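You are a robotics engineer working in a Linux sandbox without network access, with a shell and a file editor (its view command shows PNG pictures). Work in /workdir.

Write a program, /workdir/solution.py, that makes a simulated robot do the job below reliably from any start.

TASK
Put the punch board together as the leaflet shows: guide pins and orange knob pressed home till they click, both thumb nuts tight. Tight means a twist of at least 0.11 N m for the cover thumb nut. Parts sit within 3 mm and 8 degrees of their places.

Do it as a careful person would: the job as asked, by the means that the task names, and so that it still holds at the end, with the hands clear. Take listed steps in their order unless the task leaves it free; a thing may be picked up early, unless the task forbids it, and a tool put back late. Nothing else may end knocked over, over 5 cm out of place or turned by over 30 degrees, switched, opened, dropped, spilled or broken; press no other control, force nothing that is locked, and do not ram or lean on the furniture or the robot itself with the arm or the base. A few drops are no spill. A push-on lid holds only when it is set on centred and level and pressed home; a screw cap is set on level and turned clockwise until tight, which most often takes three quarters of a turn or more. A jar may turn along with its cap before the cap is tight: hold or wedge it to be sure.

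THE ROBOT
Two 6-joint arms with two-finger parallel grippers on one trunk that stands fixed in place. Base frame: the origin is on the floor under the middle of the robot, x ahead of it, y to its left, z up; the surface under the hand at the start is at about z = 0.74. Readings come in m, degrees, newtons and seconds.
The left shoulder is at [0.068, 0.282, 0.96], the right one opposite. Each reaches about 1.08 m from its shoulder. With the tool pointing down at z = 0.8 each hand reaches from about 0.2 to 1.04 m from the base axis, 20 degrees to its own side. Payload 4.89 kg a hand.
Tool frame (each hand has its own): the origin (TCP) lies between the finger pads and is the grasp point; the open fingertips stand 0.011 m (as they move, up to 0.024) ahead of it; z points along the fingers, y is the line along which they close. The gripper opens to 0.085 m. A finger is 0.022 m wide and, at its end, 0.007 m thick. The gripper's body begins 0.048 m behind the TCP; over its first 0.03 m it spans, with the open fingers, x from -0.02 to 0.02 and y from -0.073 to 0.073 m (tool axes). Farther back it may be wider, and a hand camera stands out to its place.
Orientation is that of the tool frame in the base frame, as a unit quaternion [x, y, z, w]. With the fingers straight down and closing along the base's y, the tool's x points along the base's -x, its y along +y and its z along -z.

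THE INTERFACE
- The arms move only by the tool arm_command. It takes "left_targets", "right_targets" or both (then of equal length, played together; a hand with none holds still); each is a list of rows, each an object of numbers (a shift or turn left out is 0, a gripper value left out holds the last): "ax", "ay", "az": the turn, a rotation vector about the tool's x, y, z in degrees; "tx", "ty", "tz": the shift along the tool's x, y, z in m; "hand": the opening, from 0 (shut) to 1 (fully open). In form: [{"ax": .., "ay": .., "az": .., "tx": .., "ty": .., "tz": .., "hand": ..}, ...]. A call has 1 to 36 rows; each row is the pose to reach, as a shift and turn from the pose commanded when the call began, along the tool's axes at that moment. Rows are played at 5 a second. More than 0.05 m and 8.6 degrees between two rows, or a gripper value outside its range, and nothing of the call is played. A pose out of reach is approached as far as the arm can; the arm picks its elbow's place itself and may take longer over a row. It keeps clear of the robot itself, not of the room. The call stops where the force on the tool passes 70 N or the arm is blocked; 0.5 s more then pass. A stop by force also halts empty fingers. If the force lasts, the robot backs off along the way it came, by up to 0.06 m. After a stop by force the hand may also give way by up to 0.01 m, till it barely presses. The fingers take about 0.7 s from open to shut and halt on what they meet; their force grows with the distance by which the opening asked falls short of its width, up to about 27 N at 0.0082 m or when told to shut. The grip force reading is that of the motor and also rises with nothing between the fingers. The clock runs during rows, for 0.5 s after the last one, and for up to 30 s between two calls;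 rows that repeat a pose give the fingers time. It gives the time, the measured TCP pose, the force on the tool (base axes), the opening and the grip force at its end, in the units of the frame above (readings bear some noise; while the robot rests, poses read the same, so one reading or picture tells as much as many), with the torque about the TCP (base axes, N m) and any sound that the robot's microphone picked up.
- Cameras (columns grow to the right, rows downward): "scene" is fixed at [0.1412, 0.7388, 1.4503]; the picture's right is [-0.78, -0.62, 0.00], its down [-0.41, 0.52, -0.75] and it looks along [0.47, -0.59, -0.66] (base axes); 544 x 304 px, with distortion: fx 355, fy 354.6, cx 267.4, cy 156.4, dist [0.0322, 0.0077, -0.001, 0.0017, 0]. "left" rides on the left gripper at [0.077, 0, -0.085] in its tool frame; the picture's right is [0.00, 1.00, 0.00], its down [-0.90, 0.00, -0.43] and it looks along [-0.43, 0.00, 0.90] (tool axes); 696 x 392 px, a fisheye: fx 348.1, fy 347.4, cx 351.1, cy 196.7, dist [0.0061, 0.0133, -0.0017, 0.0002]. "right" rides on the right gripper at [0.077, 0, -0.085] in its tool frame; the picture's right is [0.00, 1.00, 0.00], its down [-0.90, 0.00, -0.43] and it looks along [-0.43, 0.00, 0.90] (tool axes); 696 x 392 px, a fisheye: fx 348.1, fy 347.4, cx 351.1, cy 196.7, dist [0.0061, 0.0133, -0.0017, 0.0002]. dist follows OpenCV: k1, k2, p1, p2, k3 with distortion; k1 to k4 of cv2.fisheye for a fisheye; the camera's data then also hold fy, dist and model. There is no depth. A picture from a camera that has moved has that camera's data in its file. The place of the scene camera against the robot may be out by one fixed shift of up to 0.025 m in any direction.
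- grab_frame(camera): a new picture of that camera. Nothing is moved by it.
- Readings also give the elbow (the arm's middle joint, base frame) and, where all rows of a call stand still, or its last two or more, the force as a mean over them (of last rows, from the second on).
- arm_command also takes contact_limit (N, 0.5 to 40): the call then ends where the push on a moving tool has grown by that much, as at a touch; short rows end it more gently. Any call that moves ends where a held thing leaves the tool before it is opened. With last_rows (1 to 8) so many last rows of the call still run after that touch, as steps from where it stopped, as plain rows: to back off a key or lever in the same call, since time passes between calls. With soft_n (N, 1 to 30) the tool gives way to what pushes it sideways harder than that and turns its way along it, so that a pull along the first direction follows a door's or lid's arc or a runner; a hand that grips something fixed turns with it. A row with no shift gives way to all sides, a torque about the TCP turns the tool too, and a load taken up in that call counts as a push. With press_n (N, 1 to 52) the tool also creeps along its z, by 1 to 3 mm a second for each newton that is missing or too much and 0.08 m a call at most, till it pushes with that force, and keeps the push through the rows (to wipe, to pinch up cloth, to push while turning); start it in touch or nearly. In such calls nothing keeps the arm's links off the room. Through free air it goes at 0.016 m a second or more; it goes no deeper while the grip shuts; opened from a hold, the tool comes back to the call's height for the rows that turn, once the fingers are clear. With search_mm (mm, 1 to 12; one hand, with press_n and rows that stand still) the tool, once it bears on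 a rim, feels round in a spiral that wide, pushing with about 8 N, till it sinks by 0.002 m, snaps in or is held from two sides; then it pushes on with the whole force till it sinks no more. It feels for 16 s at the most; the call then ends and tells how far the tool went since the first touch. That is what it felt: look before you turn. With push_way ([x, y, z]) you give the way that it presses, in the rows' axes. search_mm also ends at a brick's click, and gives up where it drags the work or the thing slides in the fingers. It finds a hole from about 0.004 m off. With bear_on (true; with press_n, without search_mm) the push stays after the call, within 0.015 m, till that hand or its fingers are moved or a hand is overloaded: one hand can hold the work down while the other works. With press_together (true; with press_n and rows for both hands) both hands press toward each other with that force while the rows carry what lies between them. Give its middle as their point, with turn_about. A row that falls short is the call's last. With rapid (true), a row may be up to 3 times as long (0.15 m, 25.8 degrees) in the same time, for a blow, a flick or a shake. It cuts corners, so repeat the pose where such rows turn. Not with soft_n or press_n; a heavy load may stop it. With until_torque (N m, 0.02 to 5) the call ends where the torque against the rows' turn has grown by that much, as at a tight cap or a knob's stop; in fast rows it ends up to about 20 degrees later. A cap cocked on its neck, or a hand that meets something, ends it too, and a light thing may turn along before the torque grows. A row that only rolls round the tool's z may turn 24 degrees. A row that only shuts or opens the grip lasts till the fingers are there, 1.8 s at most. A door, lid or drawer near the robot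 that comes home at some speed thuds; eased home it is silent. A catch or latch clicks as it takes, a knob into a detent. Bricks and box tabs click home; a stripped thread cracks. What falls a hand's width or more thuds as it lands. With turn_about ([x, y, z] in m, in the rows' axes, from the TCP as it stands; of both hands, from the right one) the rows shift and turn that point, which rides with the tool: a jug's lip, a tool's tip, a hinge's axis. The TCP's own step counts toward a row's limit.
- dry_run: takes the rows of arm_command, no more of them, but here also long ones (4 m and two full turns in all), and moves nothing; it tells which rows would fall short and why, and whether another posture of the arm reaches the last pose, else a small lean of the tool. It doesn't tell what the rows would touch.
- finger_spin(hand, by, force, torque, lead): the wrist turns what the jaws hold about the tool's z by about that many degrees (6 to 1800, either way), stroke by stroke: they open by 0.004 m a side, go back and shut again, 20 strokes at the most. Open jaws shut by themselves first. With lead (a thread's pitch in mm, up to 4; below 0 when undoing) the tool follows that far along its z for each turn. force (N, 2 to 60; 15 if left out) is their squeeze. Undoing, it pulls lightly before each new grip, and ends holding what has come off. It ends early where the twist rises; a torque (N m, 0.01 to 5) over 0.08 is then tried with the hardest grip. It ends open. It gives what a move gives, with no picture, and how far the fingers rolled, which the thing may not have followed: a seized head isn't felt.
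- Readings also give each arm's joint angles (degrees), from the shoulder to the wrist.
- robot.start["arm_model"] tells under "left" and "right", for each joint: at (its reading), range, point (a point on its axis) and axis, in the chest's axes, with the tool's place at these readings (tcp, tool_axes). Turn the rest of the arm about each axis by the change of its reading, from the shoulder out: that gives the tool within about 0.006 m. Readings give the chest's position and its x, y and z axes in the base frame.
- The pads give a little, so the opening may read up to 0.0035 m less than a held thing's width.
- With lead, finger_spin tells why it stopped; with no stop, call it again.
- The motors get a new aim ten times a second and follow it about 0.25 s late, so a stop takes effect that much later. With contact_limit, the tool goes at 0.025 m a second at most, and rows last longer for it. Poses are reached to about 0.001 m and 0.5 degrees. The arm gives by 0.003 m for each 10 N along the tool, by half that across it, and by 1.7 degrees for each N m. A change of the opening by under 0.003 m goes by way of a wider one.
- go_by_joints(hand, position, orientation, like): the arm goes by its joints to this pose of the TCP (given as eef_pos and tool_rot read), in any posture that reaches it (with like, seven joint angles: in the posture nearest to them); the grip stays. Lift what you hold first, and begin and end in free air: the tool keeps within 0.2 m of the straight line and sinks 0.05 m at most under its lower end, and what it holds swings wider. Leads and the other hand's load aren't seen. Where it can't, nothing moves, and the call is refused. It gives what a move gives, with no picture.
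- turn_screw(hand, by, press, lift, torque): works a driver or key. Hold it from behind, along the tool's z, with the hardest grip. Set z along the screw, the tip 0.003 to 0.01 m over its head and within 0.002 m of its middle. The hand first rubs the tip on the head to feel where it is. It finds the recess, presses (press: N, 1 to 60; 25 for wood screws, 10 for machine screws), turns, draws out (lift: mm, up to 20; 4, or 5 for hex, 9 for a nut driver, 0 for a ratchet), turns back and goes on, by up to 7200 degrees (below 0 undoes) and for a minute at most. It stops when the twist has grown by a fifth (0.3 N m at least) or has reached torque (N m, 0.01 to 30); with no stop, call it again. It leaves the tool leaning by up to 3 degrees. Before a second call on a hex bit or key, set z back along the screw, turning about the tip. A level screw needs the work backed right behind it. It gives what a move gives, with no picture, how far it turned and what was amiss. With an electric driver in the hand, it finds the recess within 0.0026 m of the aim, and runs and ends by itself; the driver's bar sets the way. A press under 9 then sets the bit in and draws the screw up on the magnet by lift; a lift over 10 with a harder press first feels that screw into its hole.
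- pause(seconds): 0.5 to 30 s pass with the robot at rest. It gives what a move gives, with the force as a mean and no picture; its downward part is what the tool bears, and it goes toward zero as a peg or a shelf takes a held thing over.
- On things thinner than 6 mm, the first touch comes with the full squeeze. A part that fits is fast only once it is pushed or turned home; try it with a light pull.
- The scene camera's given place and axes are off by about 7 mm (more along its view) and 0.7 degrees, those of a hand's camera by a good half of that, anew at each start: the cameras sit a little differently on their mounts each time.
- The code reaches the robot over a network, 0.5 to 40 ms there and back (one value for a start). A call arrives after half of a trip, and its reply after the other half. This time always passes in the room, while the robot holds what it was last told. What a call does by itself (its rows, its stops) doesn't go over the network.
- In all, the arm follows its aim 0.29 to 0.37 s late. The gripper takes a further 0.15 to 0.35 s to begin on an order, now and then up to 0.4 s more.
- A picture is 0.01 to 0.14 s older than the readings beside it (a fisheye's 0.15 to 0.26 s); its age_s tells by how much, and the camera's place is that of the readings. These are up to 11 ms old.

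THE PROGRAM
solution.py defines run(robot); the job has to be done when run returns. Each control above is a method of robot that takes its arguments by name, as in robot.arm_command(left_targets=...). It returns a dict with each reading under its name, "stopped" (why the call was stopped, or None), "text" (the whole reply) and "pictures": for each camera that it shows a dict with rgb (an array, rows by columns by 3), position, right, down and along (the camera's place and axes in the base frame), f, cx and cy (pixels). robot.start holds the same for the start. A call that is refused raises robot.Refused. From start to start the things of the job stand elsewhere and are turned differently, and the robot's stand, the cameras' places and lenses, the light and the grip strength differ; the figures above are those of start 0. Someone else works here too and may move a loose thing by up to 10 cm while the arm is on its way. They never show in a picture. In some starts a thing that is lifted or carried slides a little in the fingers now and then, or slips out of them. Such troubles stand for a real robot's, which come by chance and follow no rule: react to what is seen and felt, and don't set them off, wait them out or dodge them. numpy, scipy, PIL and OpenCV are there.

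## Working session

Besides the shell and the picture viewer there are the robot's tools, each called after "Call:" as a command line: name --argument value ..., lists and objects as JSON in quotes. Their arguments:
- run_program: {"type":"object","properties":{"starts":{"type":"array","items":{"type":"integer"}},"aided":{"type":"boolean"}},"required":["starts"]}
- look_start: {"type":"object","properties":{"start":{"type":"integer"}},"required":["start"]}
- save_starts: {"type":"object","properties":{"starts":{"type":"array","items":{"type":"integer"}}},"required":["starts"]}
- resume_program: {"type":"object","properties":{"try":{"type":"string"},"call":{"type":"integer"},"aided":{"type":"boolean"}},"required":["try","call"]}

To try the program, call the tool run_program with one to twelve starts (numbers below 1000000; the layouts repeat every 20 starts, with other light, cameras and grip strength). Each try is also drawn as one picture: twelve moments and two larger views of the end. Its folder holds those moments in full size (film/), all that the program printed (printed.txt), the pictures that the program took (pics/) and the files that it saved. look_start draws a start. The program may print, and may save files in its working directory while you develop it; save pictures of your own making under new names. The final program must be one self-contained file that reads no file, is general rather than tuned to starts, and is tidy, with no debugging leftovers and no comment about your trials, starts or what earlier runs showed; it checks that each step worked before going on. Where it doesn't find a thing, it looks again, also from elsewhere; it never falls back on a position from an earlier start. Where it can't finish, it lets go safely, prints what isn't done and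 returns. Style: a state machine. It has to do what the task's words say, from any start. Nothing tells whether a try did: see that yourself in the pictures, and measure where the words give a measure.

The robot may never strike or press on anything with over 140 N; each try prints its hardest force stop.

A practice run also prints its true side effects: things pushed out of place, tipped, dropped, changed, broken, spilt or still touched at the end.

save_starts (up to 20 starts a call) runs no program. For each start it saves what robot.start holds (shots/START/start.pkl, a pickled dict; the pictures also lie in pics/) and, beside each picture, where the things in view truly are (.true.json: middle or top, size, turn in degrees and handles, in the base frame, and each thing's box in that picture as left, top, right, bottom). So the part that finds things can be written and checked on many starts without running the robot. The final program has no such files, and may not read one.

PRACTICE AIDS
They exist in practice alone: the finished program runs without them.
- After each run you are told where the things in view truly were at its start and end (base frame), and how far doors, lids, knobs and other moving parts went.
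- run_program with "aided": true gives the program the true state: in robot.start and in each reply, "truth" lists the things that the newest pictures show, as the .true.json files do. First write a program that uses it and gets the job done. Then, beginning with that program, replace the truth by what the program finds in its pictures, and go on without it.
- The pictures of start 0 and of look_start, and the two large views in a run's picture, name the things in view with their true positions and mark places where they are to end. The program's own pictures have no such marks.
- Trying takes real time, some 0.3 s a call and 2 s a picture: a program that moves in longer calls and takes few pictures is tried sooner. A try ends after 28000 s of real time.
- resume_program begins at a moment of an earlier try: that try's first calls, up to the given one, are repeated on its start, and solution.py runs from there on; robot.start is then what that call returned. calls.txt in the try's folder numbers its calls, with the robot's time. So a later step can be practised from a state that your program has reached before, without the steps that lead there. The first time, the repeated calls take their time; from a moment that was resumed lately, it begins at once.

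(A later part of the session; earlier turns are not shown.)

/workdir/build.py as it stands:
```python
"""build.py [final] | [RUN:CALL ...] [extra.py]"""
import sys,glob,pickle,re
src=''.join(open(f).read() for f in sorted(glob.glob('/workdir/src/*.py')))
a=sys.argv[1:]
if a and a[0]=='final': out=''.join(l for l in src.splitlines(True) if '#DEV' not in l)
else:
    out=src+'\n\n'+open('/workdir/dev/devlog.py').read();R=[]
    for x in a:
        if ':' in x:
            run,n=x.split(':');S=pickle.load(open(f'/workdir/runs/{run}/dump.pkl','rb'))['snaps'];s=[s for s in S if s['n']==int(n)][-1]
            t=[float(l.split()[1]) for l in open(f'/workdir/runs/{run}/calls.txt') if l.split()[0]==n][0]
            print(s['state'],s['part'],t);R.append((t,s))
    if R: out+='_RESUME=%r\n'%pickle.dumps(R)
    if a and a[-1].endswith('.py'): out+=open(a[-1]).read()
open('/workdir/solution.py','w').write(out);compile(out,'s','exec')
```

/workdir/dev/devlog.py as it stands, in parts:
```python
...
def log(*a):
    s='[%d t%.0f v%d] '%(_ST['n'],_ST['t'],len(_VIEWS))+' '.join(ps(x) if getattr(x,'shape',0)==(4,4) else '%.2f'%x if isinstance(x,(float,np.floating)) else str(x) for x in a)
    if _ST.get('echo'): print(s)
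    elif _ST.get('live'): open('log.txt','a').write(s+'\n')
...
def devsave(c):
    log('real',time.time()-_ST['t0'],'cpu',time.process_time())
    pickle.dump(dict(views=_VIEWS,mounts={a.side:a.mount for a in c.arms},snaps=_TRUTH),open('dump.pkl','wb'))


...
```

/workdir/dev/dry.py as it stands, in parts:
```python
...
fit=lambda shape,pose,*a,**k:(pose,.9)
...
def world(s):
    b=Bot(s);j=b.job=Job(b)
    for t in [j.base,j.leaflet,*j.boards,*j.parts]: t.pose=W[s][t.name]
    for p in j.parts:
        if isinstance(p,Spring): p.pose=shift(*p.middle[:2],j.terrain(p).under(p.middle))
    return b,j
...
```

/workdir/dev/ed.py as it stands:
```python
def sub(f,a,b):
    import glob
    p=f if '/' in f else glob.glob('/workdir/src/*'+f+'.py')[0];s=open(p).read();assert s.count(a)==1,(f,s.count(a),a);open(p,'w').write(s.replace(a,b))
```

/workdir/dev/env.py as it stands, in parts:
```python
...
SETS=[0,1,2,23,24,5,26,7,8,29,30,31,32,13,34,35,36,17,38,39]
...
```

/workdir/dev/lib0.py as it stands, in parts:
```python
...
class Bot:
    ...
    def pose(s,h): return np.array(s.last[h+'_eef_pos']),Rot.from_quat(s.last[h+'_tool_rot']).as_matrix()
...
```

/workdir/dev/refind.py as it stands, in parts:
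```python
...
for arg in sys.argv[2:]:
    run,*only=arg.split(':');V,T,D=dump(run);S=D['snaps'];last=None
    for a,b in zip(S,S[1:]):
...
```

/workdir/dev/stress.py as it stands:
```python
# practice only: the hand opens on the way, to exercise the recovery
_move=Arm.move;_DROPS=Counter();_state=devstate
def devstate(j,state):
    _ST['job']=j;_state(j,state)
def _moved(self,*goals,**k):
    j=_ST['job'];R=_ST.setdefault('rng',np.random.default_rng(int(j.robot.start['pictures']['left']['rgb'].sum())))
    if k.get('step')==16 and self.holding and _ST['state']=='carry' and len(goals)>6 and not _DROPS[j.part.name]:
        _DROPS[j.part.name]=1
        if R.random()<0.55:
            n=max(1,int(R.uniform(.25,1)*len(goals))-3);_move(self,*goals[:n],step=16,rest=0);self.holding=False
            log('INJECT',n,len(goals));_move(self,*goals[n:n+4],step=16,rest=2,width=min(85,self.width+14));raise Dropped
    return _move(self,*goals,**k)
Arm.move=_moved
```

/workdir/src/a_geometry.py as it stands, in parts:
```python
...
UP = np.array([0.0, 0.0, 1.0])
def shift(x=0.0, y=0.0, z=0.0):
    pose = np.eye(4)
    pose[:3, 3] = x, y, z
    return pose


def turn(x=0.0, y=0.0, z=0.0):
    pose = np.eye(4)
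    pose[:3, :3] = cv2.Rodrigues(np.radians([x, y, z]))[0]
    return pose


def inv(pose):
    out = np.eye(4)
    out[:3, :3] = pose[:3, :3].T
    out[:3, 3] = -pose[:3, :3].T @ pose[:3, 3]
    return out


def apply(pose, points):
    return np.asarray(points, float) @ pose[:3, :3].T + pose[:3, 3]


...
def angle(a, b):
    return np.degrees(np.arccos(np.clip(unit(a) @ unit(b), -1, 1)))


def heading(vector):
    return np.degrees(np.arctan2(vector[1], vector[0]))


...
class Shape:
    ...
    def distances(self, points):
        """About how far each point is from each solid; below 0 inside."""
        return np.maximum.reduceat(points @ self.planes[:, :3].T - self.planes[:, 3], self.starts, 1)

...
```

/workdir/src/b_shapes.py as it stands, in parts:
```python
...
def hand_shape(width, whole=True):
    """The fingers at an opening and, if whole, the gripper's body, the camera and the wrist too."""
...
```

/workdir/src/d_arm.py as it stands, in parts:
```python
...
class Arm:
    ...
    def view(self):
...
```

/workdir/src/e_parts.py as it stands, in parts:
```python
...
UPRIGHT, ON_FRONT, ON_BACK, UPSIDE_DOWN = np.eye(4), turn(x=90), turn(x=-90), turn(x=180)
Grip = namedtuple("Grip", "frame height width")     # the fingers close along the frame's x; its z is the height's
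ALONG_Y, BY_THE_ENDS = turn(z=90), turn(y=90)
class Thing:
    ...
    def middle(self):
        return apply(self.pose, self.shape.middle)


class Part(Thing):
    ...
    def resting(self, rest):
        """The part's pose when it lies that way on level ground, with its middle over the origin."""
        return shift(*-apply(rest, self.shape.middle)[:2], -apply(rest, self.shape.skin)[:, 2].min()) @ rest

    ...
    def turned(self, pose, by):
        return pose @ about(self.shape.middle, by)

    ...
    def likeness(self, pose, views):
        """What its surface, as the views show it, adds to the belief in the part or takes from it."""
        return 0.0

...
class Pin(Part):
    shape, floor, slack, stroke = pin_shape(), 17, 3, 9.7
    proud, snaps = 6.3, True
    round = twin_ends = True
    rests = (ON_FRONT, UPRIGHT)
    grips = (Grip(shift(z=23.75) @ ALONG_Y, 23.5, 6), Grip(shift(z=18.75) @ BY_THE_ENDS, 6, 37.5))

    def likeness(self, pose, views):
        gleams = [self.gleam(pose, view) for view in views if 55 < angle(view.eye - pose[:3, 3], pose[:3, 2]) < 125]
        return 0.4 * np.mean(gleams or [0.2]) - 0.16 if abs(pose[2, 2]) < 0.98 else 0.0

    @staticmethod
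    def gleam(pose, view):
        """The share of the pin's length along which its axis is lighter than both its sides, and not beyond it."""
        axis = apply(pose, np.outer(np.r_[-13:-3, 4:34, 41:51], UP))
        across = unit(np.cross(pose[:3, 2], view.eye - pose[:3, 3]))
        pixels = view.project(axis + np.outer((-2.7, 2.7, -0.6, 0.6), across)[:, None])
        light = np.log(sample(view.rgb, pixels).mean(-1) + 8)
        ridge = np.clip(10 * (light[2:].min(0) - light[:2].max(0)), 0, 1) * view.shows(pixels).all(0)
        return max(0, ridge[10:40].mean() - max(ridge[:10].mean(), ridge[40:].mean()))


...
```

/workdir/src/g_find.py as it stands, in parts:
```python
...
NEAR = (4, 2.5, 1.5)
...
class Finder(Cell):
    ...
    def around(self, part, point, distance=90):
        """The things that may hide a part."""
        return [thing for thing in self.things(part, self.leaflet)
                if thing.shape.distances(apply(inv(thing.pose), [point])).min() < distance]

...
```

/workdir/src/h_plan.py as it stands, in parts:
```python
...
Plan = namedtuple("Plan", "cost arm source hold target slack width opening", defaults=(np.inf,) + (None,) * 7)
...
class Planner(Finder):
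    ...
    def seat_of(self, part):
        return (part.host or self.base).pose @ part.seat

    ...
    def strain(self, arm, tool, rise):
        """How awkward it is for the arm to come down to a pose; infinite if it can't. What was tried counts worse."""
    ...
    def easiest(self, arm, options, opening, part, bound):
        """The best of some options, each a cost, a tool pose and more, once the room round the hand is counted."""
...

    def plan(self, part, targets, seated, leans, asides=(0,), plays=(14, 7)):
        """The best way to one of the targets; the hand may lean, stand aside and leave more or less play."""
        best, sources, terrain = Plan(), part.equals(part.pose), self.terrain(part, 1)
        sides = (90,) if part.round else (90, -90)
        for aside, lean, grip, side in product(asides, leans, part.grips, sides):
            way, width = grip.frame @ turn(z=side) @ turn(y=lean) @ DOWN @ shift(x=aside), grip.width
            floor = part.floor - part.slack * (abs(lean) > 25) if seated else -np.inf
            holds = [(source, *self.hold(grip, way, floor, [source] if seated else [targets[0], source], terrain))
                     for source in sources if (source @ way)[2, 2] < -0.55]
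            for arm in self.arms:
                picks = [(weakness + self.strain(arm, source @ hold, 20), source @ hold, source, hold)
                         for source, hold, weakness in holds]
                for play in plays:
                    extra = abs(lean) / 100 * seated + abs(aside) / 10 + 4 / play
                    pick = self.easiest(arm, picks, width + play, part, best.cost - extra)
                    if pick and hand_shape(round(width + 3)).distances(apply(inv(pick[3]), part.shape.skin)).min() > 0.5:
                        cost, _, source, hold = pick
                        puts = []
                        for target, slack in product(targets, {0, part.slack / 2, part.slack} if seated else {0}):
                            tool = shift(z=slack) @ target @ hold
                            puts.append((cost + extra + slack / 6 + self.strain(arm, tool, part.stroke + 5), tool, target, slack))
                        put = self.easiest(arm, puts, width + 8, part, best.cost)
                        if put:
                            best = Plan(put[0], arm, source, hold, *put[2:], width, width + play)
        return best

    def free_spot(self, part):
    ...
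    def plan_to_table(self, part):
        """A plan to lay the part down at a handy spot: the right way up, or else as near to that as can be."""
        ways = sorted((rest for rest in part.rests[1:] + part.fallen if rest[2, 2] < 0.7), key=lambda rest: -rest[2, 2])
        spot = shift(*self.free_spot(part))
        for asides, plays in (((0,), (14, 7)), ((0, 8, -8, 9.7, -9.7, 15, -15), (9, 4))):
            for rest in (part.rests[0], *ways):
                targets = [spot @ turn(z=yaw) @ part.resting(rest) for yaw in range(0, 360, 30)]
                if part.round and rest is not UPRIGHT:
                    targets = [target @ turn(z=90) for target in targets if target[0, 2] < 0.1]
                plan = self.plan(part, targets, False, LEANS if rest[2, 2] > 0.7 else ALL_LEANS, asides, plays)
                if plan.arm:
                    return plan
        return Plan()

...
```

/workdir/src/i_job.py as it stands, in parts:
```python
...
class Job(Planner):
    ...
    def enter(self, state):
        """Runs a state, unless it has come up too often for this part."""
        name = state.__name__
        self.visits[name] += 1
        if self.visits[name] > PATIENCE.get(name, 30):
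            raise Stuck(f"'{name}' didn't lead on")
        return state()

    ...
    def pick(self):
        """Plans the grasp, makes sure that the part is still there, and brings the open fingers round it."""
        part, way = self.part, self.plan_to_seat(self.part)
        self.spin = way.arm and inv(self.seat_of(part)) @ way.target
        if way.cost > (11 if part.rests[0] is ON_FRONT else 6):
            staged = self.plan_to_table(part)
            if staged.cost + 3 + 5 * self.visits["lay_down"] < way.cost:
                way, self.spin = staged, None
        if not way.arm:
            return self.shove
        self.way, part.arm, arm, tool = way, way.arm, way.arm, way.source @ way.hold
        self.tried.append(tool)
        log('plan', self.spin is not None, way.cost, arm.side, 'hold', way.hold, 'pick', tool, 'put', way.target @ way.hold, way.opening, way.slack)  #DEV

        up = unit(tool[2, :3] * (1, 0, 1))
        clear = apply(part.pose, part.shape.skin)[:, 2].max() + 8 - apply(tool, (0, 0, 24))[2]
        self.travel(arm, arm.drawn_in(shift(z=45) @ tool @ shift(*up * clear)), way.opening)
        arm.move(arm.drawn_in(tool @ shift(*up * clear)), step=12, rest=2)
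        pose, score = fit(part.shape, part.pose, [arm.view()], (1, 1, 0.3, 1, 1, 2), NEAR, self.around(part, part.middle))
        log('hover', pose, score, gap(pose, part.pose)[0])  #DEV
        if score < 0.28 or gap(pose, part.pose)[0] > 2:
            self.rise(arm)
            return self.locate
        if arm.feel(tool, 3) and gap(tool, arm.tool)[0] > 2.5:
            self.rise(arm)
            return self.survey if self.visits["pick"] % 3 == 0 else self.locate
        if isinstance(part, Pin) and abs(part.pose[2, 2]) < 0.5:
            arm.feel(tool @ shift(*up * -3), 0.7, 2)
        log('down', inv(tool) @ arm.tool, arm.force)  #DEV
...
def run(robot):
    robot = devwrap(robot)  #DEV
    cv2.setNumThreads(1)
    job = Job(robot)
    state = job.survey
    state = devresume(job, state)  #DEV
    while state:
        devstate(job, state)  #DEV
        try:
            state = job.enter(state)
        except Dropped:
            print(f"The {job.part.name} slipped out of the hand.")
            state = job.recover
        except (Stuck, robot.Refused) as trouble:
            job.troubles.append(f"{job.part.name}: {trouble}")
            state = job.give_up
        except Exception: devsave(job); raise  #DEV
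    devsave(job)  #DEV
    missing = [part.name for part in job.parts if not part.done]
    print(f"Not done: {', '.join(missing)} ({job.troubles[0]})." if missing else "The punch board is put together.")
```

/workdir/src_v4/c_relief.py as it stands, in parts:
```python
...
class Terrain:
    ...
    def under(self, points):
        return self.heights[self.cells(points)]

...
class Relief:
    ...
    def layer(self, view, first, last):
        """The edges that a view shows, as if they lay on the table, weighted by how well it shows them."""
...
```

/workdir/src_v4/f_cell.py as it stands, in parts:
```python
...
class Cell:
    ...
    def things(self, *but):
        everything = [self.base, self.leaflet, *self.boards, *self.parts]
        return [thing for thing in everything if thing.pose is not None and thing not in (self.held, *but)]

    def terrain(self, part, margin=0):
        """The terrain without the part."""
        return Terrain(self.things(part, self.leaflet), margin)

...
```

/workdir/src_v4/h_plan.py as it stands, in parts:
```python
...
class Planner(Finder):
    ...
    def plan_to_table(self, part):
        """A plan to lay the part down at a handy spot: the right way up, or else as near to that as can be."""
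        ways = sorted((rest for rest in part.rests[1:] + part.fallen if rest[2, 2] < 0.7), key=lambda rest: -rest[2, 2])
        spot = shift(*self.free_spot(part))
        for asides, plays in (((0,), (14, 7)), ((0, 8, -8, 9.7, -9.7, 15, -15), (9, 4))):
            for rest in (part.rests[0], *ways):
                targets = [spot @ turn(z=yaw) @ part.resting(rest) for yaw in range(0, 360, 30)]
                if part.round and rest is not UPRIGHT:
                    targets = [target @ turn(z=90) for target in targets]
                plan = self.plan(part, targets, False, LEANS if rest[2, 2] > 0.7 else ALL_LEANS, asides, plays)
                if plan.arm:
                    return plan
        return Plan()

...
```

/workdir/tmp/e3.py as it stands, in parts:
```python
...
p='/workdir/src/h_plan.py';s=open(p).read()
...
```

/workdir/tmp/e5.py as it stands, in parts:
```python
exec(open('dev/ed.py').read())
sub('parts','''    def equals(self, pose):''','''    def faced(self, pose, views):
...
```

```bash
cd /workdir && sed -i "s/S=D\['snaps'\];last=None/S=D['snaps']+[dict(v=len(V))];last=None/" dev/refind.py && for r in 100 101 103 107; do grep "STATE search stylus" runs/017_start$r/log.txt; done; a(){ v=$(grep "STATE search stylus" runs/017_start$1/log.txt | head -1 | sed 's/.* v\([0-9]*\)\].*/\1/'); ECHO=1 python3 dev/refind.py search 017_start$1:$v 2>&1 | cut -c1-170 | (head -4; echo ...; tail -2); }; ( (a 100; a 101) > tmp/o0 & (a 103; a 107) > tmp/o1; wait); cat tmp/o0 tmp/o1; cat dev/dry.py
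```

```text
[620 t1573 v200] STATE search stylus
[832 t2010 v267] STATE search stylus
[600 t1518 v188] STATE search stylus
[654 t1695 v216] STATE search stylus
[0 t0 v0]    stand stylus (729.9 -430.1 746.0 | -90.1 0.3 0.0) 0.11
[0 t0 v0]    rec stylus (855.1 -308.5 744.5 | 168.4 -9.7 89.6) 0.83 [ 0.26  0.17 -0.63] 2.22 0 0
[0 t0 v0] found stylus (855.1 -308.5 744.5 | 168.4 -9.7 89.6) 0.83
[0 t0 v0]    rec stylus (855.1 -308.5 744.4 | 168.4 -23.4 89.6) 0.83 [ 0.26  0.17 -0.63] 2.22 0 0
...
[0 t0 v0]    stand stylus (880.4 -429.1 746.0 | -89.9 -0.5 0.1) 0.14
[0 t0 v0]    rec stylus (953.8 -233.0 746.3 | -148.3 8.5 89.6) 0.81 [ 0.26  0.17 -0.76] 2.20 0 0
[0 t0 v0]    rec stylus (946.7 -222.4 747.8 | -148.7 1.6 91.2) 0.69 [ 0.27  0.17 -0.76] 2.12 0 0
[0 t0 v0] found stylus (953.8 -233.0 746.3 | -148.3 8.5 89.6) 0.81
...
[0 t0 v0]    stand stylus (820.5 -261.1 746.0 | -87.9 -0.1 0.1) 0.10
[0 t0 v0]    rec stylus (879.4 -200.6 746.7 | 146.0 0.7 90.2) 0.82 [ 0.23  0.13 -0.46] 1.91 0 0
[0 t0 v0]    rec stylus (927.7 -129.0 746.7 | -34.0 11.3 90.1) 0.70 [ 0.31  0.18 -0.62] 1.80 0 0
[0 t0 v0] found stylus (879.4 -200.6 746.7 | 146.0 0.7 90.2) 0.82
...
[0 t0 v0]    stand stylus (768.4 -369.3 746.0 | -92.6 -0.3 0.1) 0.07
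[0 t0 v0]    rec stylus (831.1 -251.1 744.5 | 173.0 11.4 89.6) 0.80 [ 0.26  0.16 -0.43] 1.97 0 0
[0 t0 v0] found stylus (831.1 -251.1 744.5 | 173.0 11.4 89.6) 0.80
[0 t0 v0]    rec stylus (830.9 -251.3 745.6 | 172.9 14.9 89.8) 0.78 [ 0.27  0.17 -0.47] 2.22 0 0
...
"""Runs the state machine on a kinematic stand-in, without vision."""
exec(open('dev/env.py').read());cv2.setNumThreads(1)
W=pickle.load(open('tmp/worlds.pkl','rb'))
devnote=devview=lambda *a:None
devtruth=lambda *a:''
class Bot:
    class Refused(Exception): pass
    def __init__(s,n):
        s.start=Fake(n).start;s.T={};s.w={};s.t=0;s.job=None;s.low=[];s.hi=[]
        for a in('left','right'): s.T[a]=Arm(s,a).tool;s.w[a]=85
    def reply(s,text='',stopped=None):
        r=dict(text=text,stopped=stopped)
        for a in s.T: r.update({a+'_eef_pos':s.T[a][:3,3]/1000,a+'_tool_rot':Rotation.from_matrix(s.T[a][:3,:3]).as_quat(),a+'_width':s.w[a]/1000,a+'_force':[0,0,0]})
        return r
    def arm_command(s,left_targets=None,right_targets=None,**o):
        a='left' if left_targets else 'right';T0=s.T[a];j=s.job;arm=j.arms[a=='right'];rows=left_targets or right_targets;assert len(rows)<=36
        for r in rows:
            T=T0@nudge([r['tx']*1000,r['ty']*1000,r['tz']*1000,r['ax'],r['ay'],r['az']]);d,an=gap(T,s.T[a]);assert d<50 and an<8.6,(d,an);s.T[a]=T;s.t+=.2
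            if 'hand' in r: s.w[a]=max(r['hand']*85,j.way.width if s.state=='grasp' else 0)
            if d>2 and not o: s.low.append((round(j.clearances(arm,T,s.w[a],j.part).min(),1),s.state,j.part.name))
            if arm.holding and not o and d>5: K=apply(T@j.part.in_hand,j.part.shape.skin);s.hi.append(K[:,2].min()-TABLE)
        s.t+=.5;return s.reply('heard: snap' if 'press_n' in o else '')
    def finger_spin(s,**k): return s.reply(stopped='torque asked for')
class V:
    def __init__(s,arm): s.tool=arm.tool
Arm.view=lambda a:V(a)
fit=lambda shape,pose,*a,**k:(pose,.9)
Job.mask_known=lambda s,v,*b:v;Job.measure=lambda s,p,v:(p.pose,.9,True);Job.follow_base=lambda s,v:True;Job.on_seat=lambda s,p,v:(s.seat_of(p),.9)
Job.follow_slide=lambda s,v:True;Fence.faced=Part.faced
_ld=Job.lay_down
def lay_down(s): r=_ld(s);s.part.pose=s.way.target;return r
Job.lay_down=lay_down
def world(s):
    b=Bot(s);j=b.job=Job(b)
    for t in [j.base,j.leaflet,*j.boards,*j.parts]: t.pose=W[s][t.name]
    for p in j.parts:
        if isinstance(p,Spring): p.pose=shift(*p.middle[:2],j.terrain(p).under(p.middle))
    return b,j
if __name__=='__main__':
  for s in (SETS[int(sys.argv[1])::2] if len(sys.argv)<3 else map(int,sys.argv[2:])):
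    b,j=world(s);t0=time.time();o=[];st=j.locate
    while st:
        b.state=st.__name__
        try: st=j.enter(st)
        except Stuck as e: o.append('STUCK '+j.part.name+str(e));break
        if b.state=='grasp': q=j.way;o.append('%s:%s%.0f/%.0f(%.0f)%s'%(j.part.name.split()[-1][:3],q.arm.side[0],angle((q.source@q.hold)[:3,2],-UP),angle((q.target@q.hold)[:3,2],-UP),q.cost,'>'*(j.spin is None)))
    print(s,'cpu',round(time.time()-t0),'t',round(b.t),' '.join(x for x in o if '0/0(' not in x[5:9] or '>' in x),sorted(b.low)[0],'h',np.percentile(b.hi,[25,50,75,100]).round(),flush=True)
```

```bash
cd /workdir && cat > tmp/dl.py <<'E'
__name__='x'
exec(open('dev/dry.py').read())
R=np.random.default_rng(int(sys.argv[1]))
for n in range(int(sys.argv[2])):
  for k in map(int,sys.argv[3:]):
    s=SETS[R.integers(20)];b,j=world(s);p=j.part=j.parts[abs(k)]
    for q in j.parts[:abs(k)]: q.pose=j.seat_of(q);q.done=True
    if k<0: p.pose=p.turned(j.seat_of(p),UPSIDE_DOWN)
    else:
        a,c=p.middle,j.seat_of(p)[:3,3]
        while True:
            m=a+(c-a)*R.uniform(.1,1)+R.normal(0,30,3);pose=shift(m[0],m[1])@turn(z=R.uniform(0,360))@p.resting(ON_FRONT);h=j.terrain(p,1).under(apply(pose,p.shape.skin))
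            if np.ptp(h)<.5 and h[0]<755: p.pose=shift(z=h[0])@pose;break
    p.top=p.pose[:3,2];st=j.locate;o=[];t0=time.time();info=(p.middle.round(),round(heading(p.top)))
    while st and st!=j.next_part:
        b.state=st.__name__
        if b.state=='shove': o.append('SHOVE');break
        try: st=j.enter(st)
        except Stuck as e: o.append('STUCK '+j.part.name+str(e));break
        if b.state=='grasp': q=j.way;o.append('%s%.0f/%.0f(%.1f)w%d%s'%(q.arm.side[0],angle((q.source@q.hold)[:3,2],-UP),angle((q.target@q.hold)[:3,2],-UP),q.cost,q.width,'>'*(j.spin is None)))
    print(s,p.name,k,*info,'cpu',round(time.time()-t0),*o,sorted(x for x in b.low if x[1]!='lay_down')[0][:2],flush=True)
E
(python3 tmp/dl.py 0 7 12 -1 -2 > tmp/o0 2>&1 & python3 tmp/dl.py 1 7 2 4 12 > tmp/o1 2>&1; wait); sort -k2 tmp/o0 tmp/o1
```

```text
<string>:6: UserWarning: Gimbal lock detected. Setting third angle to zero since it is not possible to uniquely determine all angles.
<string>:6: UserWarning: Gimbal lock detected. Setting third angle to zero since it is not possible to uniquely determine all angles.
36 left guide pin -1 [720. -39. 769.] 172 cpu 37 SHOVE (np.float64(32.2), 'locate')
32 left guide pin -1 [721. -54. 769.] -176 cpu 38 SHOVE (np.float64(29.2), 'locate')
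39 left guide pin -1 [819. -33. 769.] 161 cpu 23 SHOVE (np.float64(32.9), 'locate')
39 left guide pin -1 [819. -33. 769.] 161 cpu 25 SHOVE (np.float64(32.9), 'locate')
23 left guide pin -1 [830. 133. 769.] -180 cpu 19 SHOVE (np.float64(28.5), 'locate')
38 left guide pin -1 [877. 104. 769.] -180 cpu 18 SHOVE (np.float64(28.8), 'locate')
13 left guide pin -1 [890.  34. 769.] -180 cpu 15 SHOVE (np.float64(28.4), 'locate')
2 right guide pin -2 [669.  23. 769.] 5 cpu 31 SHOVE (np.float64(29.7), 'locate')
8 right guide pin -2 [761. -47. 769.] 89 cpu 28 SHOVE (np.float64(34.2), 'locate')
35 right guide pin -2 [778.  74. 769.] 100 cpu 26 SHOVE (np.float64(30.3), 'locate')
39 right guide pin -2 [811. -57. 769.] 161 cpu 28 SHOVE (np.float64(29.4), 'locate')
1 right guide pin -2 [827. -26. 769.] -164 cpu 25 SHOVE (np.float64(26.6), 'locate')
38 right guide pin -2 [877.  78. 769.] -180 cpu 16 SHOVE (np.float64(30.8), 'locate')
13 right guide pin -2 [890.   8. 769.] -180 cpu 13 SHOVE (np.float64(32.8), 'locate')
2 right guide pin 2 [647. 288. 749.] 134 cpu 5 l0/0(1.9)w6> l52/38(8.5)w6 (np.float64(4.1), 'release')
7 right guide pin 2 [685. 293. 749.] -149 cpu 2 l52/38(9.0)w6 (np.float64(4.1), 'release')
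0 right guide pin 2 [688.  19. 753.] 159 cpu 3 r52/38(9.0)w6 (np.float64(4.1), 'release')
30 right guide pin 2 [699. 267. 749.] -177 cpu 2 r52/38(9.1)w6 (np.float64(4.1), 'release')
7 right guide pin 2 [755.  78. 753.] 158 cpu 3 r52/38(9.5)w6 (np.float64(4.1), 'release')
29 right guide pin 2 [786.   2. 753.] -179 cpu 6 r0/0(2.1)w37> r52/38(8.7)w6 (np.float64(4.1), 'release')
17 right guide pin 2 [865. 101. 743.] 62 cpu 6 l0/15(5.3)w37> l52/38(8.7)w6 (np.float64(4.1), 'release')
34 right spring 4 [611.  60. 746.] -52 cpu 17 l0/0(2.0)w11> l52/38(8.4)w11 (np.float64(3.6), 'release')
30 right spring 4 [684.  59. 756.] 73 cpu 19 l0/0(1.3)w13> l52/38(8.3)w11 (np.float64(6.8), 'release')
23 right spring 4 [711. 195. 756.] 122 cpu 24 r0/0(1.3)w13> r52/38(8.3)w11 (np.float64(3.5), 'release')
5 right spring 4 [716. 209. 746.] 172 cpu 26 l0/0(1.1)w13> r52/38(8.4)w11 (np.float64(3.5), 'release')
29 right spring 4 [720.  19. 756.] 75 cpu 22 r0/0(1.3)w13> r45/45(8.7)w11 (np.float64(6.6), 'release')
7 right spring 4 [727. 416. 752.] 92 cpu 19 l0/0(1.1)w11> l52/38(8.3)w11 (np.float64(3.5), 'release')
26 right spring 4 [759. 282. 752.] 91 cpu 18 l0/0(1.1)w11> r52/38(8.4)w11 (np.float64(3.6), 'release')
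30 stylus 12 [ 652. -196.  752.] 98 cpu 8 r0/0(2.5)w12> r52/38(5.9)w12 (np.float64(4.3), 'pick')
31 stylus 12 [ 670. -261.  752.] -171 cpu 2 r45/45(5.8)w12 (np.float64(8.1), 'release')
8 stylus 12 [ 675. -127.  746.] 172 cpu 8 l0/0(1.7)w12> l52/38(5.9)w12 (np.float64(8.6), 'carry')
0 stylus 12 [ 755. -342.  752.] -90 cpu 1 r52/38(6.0)w12 (np.float64(8.7), 'pick')
7 stylus 12 [ 756. -196.  752.] 32 cpu 1 r38/52(5.9)w12 (np.float64(8.3), 'release')
7 stylus 12 [ 761. -176.  752.] 18 cpu 1 r38/52(6.5)w12 (np.float64(8.3), 'release')
23 stylus 12 [ 785. -134.  752.] -64 cpu 1 r52/38(5.8)w12 (np.float64(8.5), 'carry')
39 stylus 12 [ 795. -312.  752.] 11 cpu 1 r38/52(6.5)w12 (np.float64(8.6), 'release')
17 stylus 12 [ 862. -381.  752.] -27 cpu 7 r0/0(0.8)w12> l52/38(6.0)w12 (np.float64(9.0), 'release')
17 stylus 12 [ 934. -305.  752.] -67 cpu 8 r0/0(0.9)w12> l52/38(6.0)w12 (np.float64(9.0), 'release')
13 stylus 12 [ 942. -149.  746.] 69 cpu 6 r15/15(1.5)w12> r52/38(5.8)w12 (np.float64(8.9), 'carry')
35 stylus 12 [735. -12. 746.] -161 cpu 2 r38/52(6.7)w12 (np.float64(6.7), 'pick')
17 stylus 12 [931. -22. 756.] -91 cpu 3 r45/45(6.4)w12 (np.float64(6.5), 'carry')
17 stylus 12 [935.  17. 756.] -116 cpu 5 SHOVE (np.float64(32.1), 'locate')
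```

```bash
cd /workdir && python3 - <<'E'
exec(open('dev/ed.py').read())
sub('job','(11 if part.rests[0] is ON_FRONT else 6)','(11 if isinstance(part, (Pin, Spring, Stylus)) else 6)')
sub('parts','''    grips = (Grip(shift(z=23.75) @ ALONG_Y, 23.5, 6), Grip(shift(z=18.75) @ BY_THE_ENDS, 6, 37.5))
''','''    grips = (Grip(shift(z=23.75) @ ALONG_Y, 23.5, 6), Grip(shift(z=7.75) @ ALONG_Y, 11.5, 6),
             Grip(shift(z=18.75) @ BY_THE_ENDS, 6, 37.5))
''')
E
(python3 tmp/dl.py 0 6 -1 -2 > tmp/o0 2>&1 & python3 tmp/dl.py 1 5 2 4 > tmp/o1 2>&1; wait); sort -k2 tmp/o0 tmp/o1
```

```text
<string>:6: UserWarning: Gimbal lock detected. Setting third angle to zero since it is not possible to uniquely determine all angles.
<string>:6: UserWarning: Gimbal lock detected. Setting third angle to zero since it is not possible to uniquely determine all angles.
30 left guide pin -1 [707. -23. 769.] 80 cpu 10 l45/45(9.5)w6> l52/38(8.9)w6 (np.float64(4.2), 'release')
32 left guide pin -1 [721. -54. 769.] -176 cpu 10 r45/45(8.9)w6> l52/38(8.6)w6 (np.float64(4.2), 'release')
26 left guide pin -1 [724.  36. 769.] 19 cpu 28 r45/45(9.5)w6> r0/0(1.0)w6> r0/0(1.2)w6> r15/15(2.2)w6> r15/15(2.3)w6> r0/0(2.6)w37> r52/38(8.7)w6 (np.float64(4.2), 'release')
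1 left guide pin -1 [820.  -1. 769.] -164 cpu 10 l45/45(9.0)w6> l52/38(8.7)w6 (np.float64(4.2), 'release')
23 left guide pin -1 [830. 133. 769.] -180 cpu 9 l45/45(8.9)w6> l52/38(8.5)w6 (np.float64(4.2), 'release')
17 left guide pin -1 [838.  10. 769.] -50 cpu 8 r45/45(8.9)w6> l52/38(8.6)w6 (np.float64(4.2), 'release')
5 right guide pin -2 [696. 121. 769.] -107 cpu 10 r45/45(9.3)w6> r52/38(8.6)w6 (np.float64(4.1), 'release')
36 right guide pin -2 [717. -65. 769.] 172 cpu 12 l45/45(9.2)w6> l52/38(8.6)w6 (np.float64(4.1), 'release')
32 right guide pin -2 [723. -80. 769.] -176 cpu 12 r45/45(9.0)w6> l52/38(8.7)w6 (np.float64(4.1), 'release')
0 right guide pin -2 [735. -44. 769.] -180 cpu 48 l45/45(10.3)w6> l52/38(8.6)w6 (np.float64(4.1), 'release')
0 right guide pin -2 [735. -44. 769.] -180 cpu 51 l45/45(10.3)w6> l52/38(8.6)w6 (np.float64(4.1), 'release')
38 right guide pin -2 [877.  78. 769.] -180 cpu 7 l45/45(9.3)w6> r52/38(8.7)w6 (np.float64(4.1), 'release')
39 right guide pin 2 [714. 165. 749.] 11 cpu 2 l45/45(9.1)w6 (np.float64(3.9), 'release')
8 right guide pin 2 [731. 271. 749.] -103 cpu 2 l52/38(8.7)w6 (np.float64(3.9), 'release')
29 right guide pin 2 [768. -10. 753.] -37 cpu 6 l0/0(1.5)w6> l52/38(8.6)w6 (np.float64(4.1), 'release')
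29 right guide pin 2 [786.   2. 753.] -179 cpu 6 r0/0(2.1)w37> r52/38(8.7)w6 (np.float64(4.1), 'release')
17 right guide pin 2 [823.  83. 743.] 148 cpu 3 r52/38(9.0)w6 (np.float64(2.0), 'release')
30 right spring 4 [684.  59. 756.] 73 cpu 8 l52/38(8.7)w11 (np.float64(6.8), 'release')
35 right spring 4 [688.  59. 756.] 169 cpu 15 r30/0(3.5)w13> r38/52(8.7)w11 (np.float64(3.0), 'pick')
2 right spring 4 [690. 156. 746.] 134 cpu 16 r15/15(4.6)w11> l52/38(8.3)w11 (np.float64(3.6), 'release')
0 right spring 4 [721. 245. 752.] -67 cpu 10 l52/38(8.3)w11 (np.float64(3.5), 'release')
36 right spring 4 [831. 173. 746.] 122 cpu 7 l52/38(8.9)w11 (np.float64(3.5), 'release')
```

```bash
cd /workdir && python3 - <<'E'
exec(open('dev/ed.py').read())
sub('plan',' for target in targets if target[0, 2] < 0.1]',' for target in targets]')
sub('plan','''                    if pick and hand_shape(round(width + 3)).distances(apply(inv(pick[3]), part.shape.skin)).min() > 0.5:
                        cost, _, source, hold = pick
                        puts = []
                        for target, slack in product(targets, {0, part.slack / 2, part.slack} if seated else {0}):
                            tool = shift(z=slack) @ target @ hold
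                            puts.append((cost + extra + slack / 6 + self.strain(arm, tool, part.stroke + 5), tool, target, slack))
                        put = self.easiest(arm, puts, width + 8, part, best.cost)
                        if put:
                            best = Plan(put[0], arm, source, hold, *put[2:], width, width + play)
        return best
''','''                    if not pick:
                        continue
                    cost, _, source, hold = pick
                    if hand_shape(round(width + 3)).distances(apply(inv(hold), part.shape.skin)).min() > 0.5:
                        puts = self.puts(arm, part, hold, targets, part.slack * seated, cost + extra)
                        put = self.easiest(arm, puts, width + 8, part, best.cost)
                        best = Plan(put[0], arm, source, hold, *put[2:], width, width + play) if put else best
        return best
''')
sub('plan','''    def plan(self, part, targets,''','''    def puts(self, arm, part, hold, targets, most_slack, cost):
        """The options to put a part down. A round part that is laid on its side had best point at the robot."""
        for target, slack in product(targets, {0, most_slack / 2, most_slack}):
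            tool = shift(z=slack) @ target @ hold
            averted = part.round * (1 - target[2, 2]) * max(0, target[0, 2] + 0.85)
            yield cost + slack / 6 + 3 * averted + self.strain(arm, tool, part.stroke + 5), tool, target, slack

    def plan(self, part, targets,''')
sub('job','''        except (Stuck, robot.Refused) as trouble:
            job.troubles.append(f"{job.part.name}: {trouble}")
            state = job.give_up
        except Exception: devsave(job); raise  #DEV
''','''        except Exception as trouble:        # stuck, refused or unforeseen: the hands must still let go safely
            import traceback; log(traceback.format_exc())  #DEV
            job.troubles.append(f"{job.part.name}: {trouble}")
            state = job.give_up
''')
E
(python3 tmp/dl.py 0 6 -1 -2 > tmp/o0 2>&1 & python3 tmp/dl.py 2 4 2 4 12 > tmp/o1 2>&1; wait); sort -k2 tmp/o0 tmp/o1; awk 'length>120 && !/#DEV/{print FILENAME":"FNR": "$0}' src/*.py
```

```text
<string>:6: UserWarning: Gimbal lock detected. Setting third angle to zero since it is not possible to uniquely determine all angles.
<string>:6: UserWarning: Gimbal lock detected. Setting third angle to zero since it is not possible to uniquely determine all angles.
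30 left guide pin -1 [707. -23. 769.] 80 cpu 11 l45/45(9.5)w6> l52/38(8.9)w6 (np.float64(4.2), 'release')
32 left guide pin -1 [721. -54. 769.] -176 cpu 12 r45/45(9.1)w6> r52/38(8.7)w6 (np.float64(4.2), 'release')
26 left guide pin -1 [724.  36. 769.] 19 cpu 12 r45/45(12.0)w6> r0/0(1.2)w6> r52/38(8.7)w6 (np.float64(4.2), 'release')
1 left guide pin -1 [820.  -1. 769.] -164 cpu 10 l45/45(9.2)w6> l52/38(8.9)w6 (np.float64(4.2), 'release')
23 left guide pin -1 [830. 133. 769.] -180 cpu 7 l45/45(11.4)w6> l52/38(8.5)w6 (np.float64(4.2), 'release')
17 left guide pin -1 [838.  10. 769.] -50 cpu 8 l45/45(9.8)w6> l52/38(8.8)w6 (np.float64(4.2), 'release')
5 right guide pin -2 [696. 121. 769.] -107 cpu 11 r45/45(9.7)w6> l45/45(9.1)w6 (np.float64(3.9), 'release')
36 right guide pin -2 [717. -65. 769.] 172 cpu 11 l45/45(9.5)w6> l52/38(9.1)w6 (np.float64(4.0), 'pick')
32 right guide pin -2 [723. -80. 769.] -176 cpu 12 r45/45(9.2)w6> r52/38(8.8)w6 (np.float64(4.1), 'release')
0 right guide pin -2 [735. -44. 769.] -180 cpu 11 r45/45(12.8)w6> r52/38(8.5)w6 (np.float64(4.1), 'release')
0 right guide pin -2 [735. -44. 769.] -180 cpu 11 r45/45(12.8)w6> r52/38(8.5)w6 (np.float64(4.1), 'release')
38 right guide pin -2 [877.  78. 769.] -180 cpu 8 l45/45(11.8)w6> r52/38(8.7)w6 (np.float64(4.1), 'release')
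0 right guide pin 2 [576. 198. 749.] -104 cpu 2 l52/38(8.6)w6 (np.float64(4.1), 'release')
36 right guide pin 2 [659. 139. 743.] 172 cpu 8 r0/0(3.6)w37> r52/38(8.8)w6 (np.float64(4.1), 'release')
29 right guide pin 2 [767.  51. 753.] 96 cpu 2 l52/38(9.5)w6 (np.float64(3.2), 'pick')
23 right guide pin 2 [774. 212. 753.] 158 cpu 3 r52/38(9.1)w6 (np.float64(4.0), 'pick')
35 right spring 4 [684.  87. 756.] -12 cpu 4 l38/52(9.2)w11 (np.float64(6.3), 'release')
2 right spring 4 [691.  92. 756.] -168 cpu 17 r0/0(1.5)w13> l45/45(8.4)w11 (np.float64(5.0), 'release')
5 right spring 4 [780. 232. 746.] -117 cpu 6 l45/45(9.7)w11 (np.float64(4.7), 'release')
5 right spring 4 [826. 268. 746.] -23 cpu 13 l45/45(11.7)w11> r52/38(8.4)w11 (np.float64(3.5), 'release')
31 stylus 12 [ 649. -208.  752.] 127 cpu 2 r45/45(6.1)w12 (np.float64(5.1), 'carry')
24 stylus 12 [ 811. -274.  752.] -132 cpu 1 r45/45(5.9)w12 (np.float64(8.0), 'release')
1 stylus 12 [ 852. -258.  752.] -164 cpu 1 r38/52(6.1)w12 (np.float64(8.6), 'release')
1 stylus 12 [ 877. -341.  752.] -97 cpu 2 r52/38(5.9)w12 (np.float64(10.2), 'carry')
src/c_relief.py:51:                 self.layers.append((np.float32(view.eye), np.float32(first + cell / 2 - 0.5), self.layer(view, first, last)))
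src/h_plan.py:94:         room = np.min([thing.shape.distances(apply(inv(thing.pose), spots + 5 * UP))[:, int(thing in self.boards):].min(1)
src/i_job.py:212:         pose, score = fit(part.shape, part.pose, [arm.view()], (1, 1, 0.3, 1, 1, 2), NEAR, self.around(part, part.middle))
```

```bash
cd /workdir && python3 - <<'E'
exec(open('dev/ed.py').read())
sub('relief','''                self.layers.append((np.float32(view.eye), np.float32(first + cell / 2 - 0.5), self.layer(view, first, last)))
''','''                origin = np.float32(first + cell / 2 - 0.5)
                self.layers.append((np.float32(view.eye), origin, self.layer(view, first, last)))
''')
sub('plan','''        room = np.min([thing.shape.distances(apply(inv(thing.pose), spots + 5 * UP))[:, int(thing in self.boards):].min(1)
                       for thing in self.things(part)], 0) - radius
''','''        room = np.hstack([thing.shape.distances(apply(inv(thing.pose), spots + 5 * UP))[:, int(thing in self.boards):]
                          for thing in self.things(part)]).min(1) - radius
''')
sub('job','''        pose, score = fit(part.shape, part.pose, [arm.view()], (1, 1, 0.3, 1, 1, 2), NEAR, self.around(part, part.middle))
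''','''        views = [arm.view()]
        pose, score = fit(part.shape, part.pose, views, (1, 1, 0.3, 1, 1, 2), NEAR, self.around(part, part.middle))
''')
sub('job','if score < 0.28 or gap','if score + max(0, part.likeness(pose, views)) < 0.28 or gap')
sub('dev/stress.py','R.random()<0.55','R.random()<(.8 if j.part.slack else .35)')
E
python3 dev/dry.py 0 1 17 && python3 build.py dev/stress.py && df -h /workdir | tail -1
```

```text
Traceback (most recent call last):
  File "/workdir/dev/dry.py", line 44, in <module>
    try: st=j.enter(st)
            ~~~~~~~^^^^
  File "/workdir/src/i_job.py", line 31, in enter
    return state()
  File "/workdir/src/i_job.py", line 215, in pick
    if score + max(0, part.likeness(pose, views)) < 0.28 or gap(pose, part.pose)[0] > 2:
                      ~~~~~~~~~~~~~^^^^^^^^^^^^^
  File "/workdir/src/e_parts.py", line 100, in likeness
    gleams = [self.gleam(pose, view) for view in views if 55 < angle(view.eye - pose[:3, 3], pose[:3, 2]) < 125]
                                                                     ^^^^^^^^
AttributeError: 'V' object has no attribute 'eye'
```

```bash
cd /workdir && sed -i 's/Fence.faced=Part.faced/Fence.faced=Part.faced;Pin.likeness=Part.likeness/' dev/dry.py && python3 dev/dry.py 0 1 17 2>&1 | tail -3 && python3 build.py dev/stress.py && df -h /workdir | tail -1
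```

```text
1 cpu 27 t 631 blo:r39/38(6) spr:l4/4(2) pun:l22/15(2) fen:r1/0(1) fen:l11/9(2) cov:r1/0(1) nut:r2/0(1) nut:r2/0(1) kno:r1/0(1) (np.float64(-2.3), 'carry', 'stylus') h [16. 17. 31. 76.]
17 cpu 41 t 708 blo:l9/0(1) pun:r28/9(2) fen:l22/22(3) fen:l4/4(2) cov:r13/15(1)> cov:r4/4(1) nut:r2/0(1) nut:r7/4(1)> kno:r4/4(1) sty:r30/30(3) (np.float64(-16.8), 'lay_down', 'right thumb nut') h [17. 17. 29. 76.]
/dev/vda        252G  6.9G   75G   9% /
```

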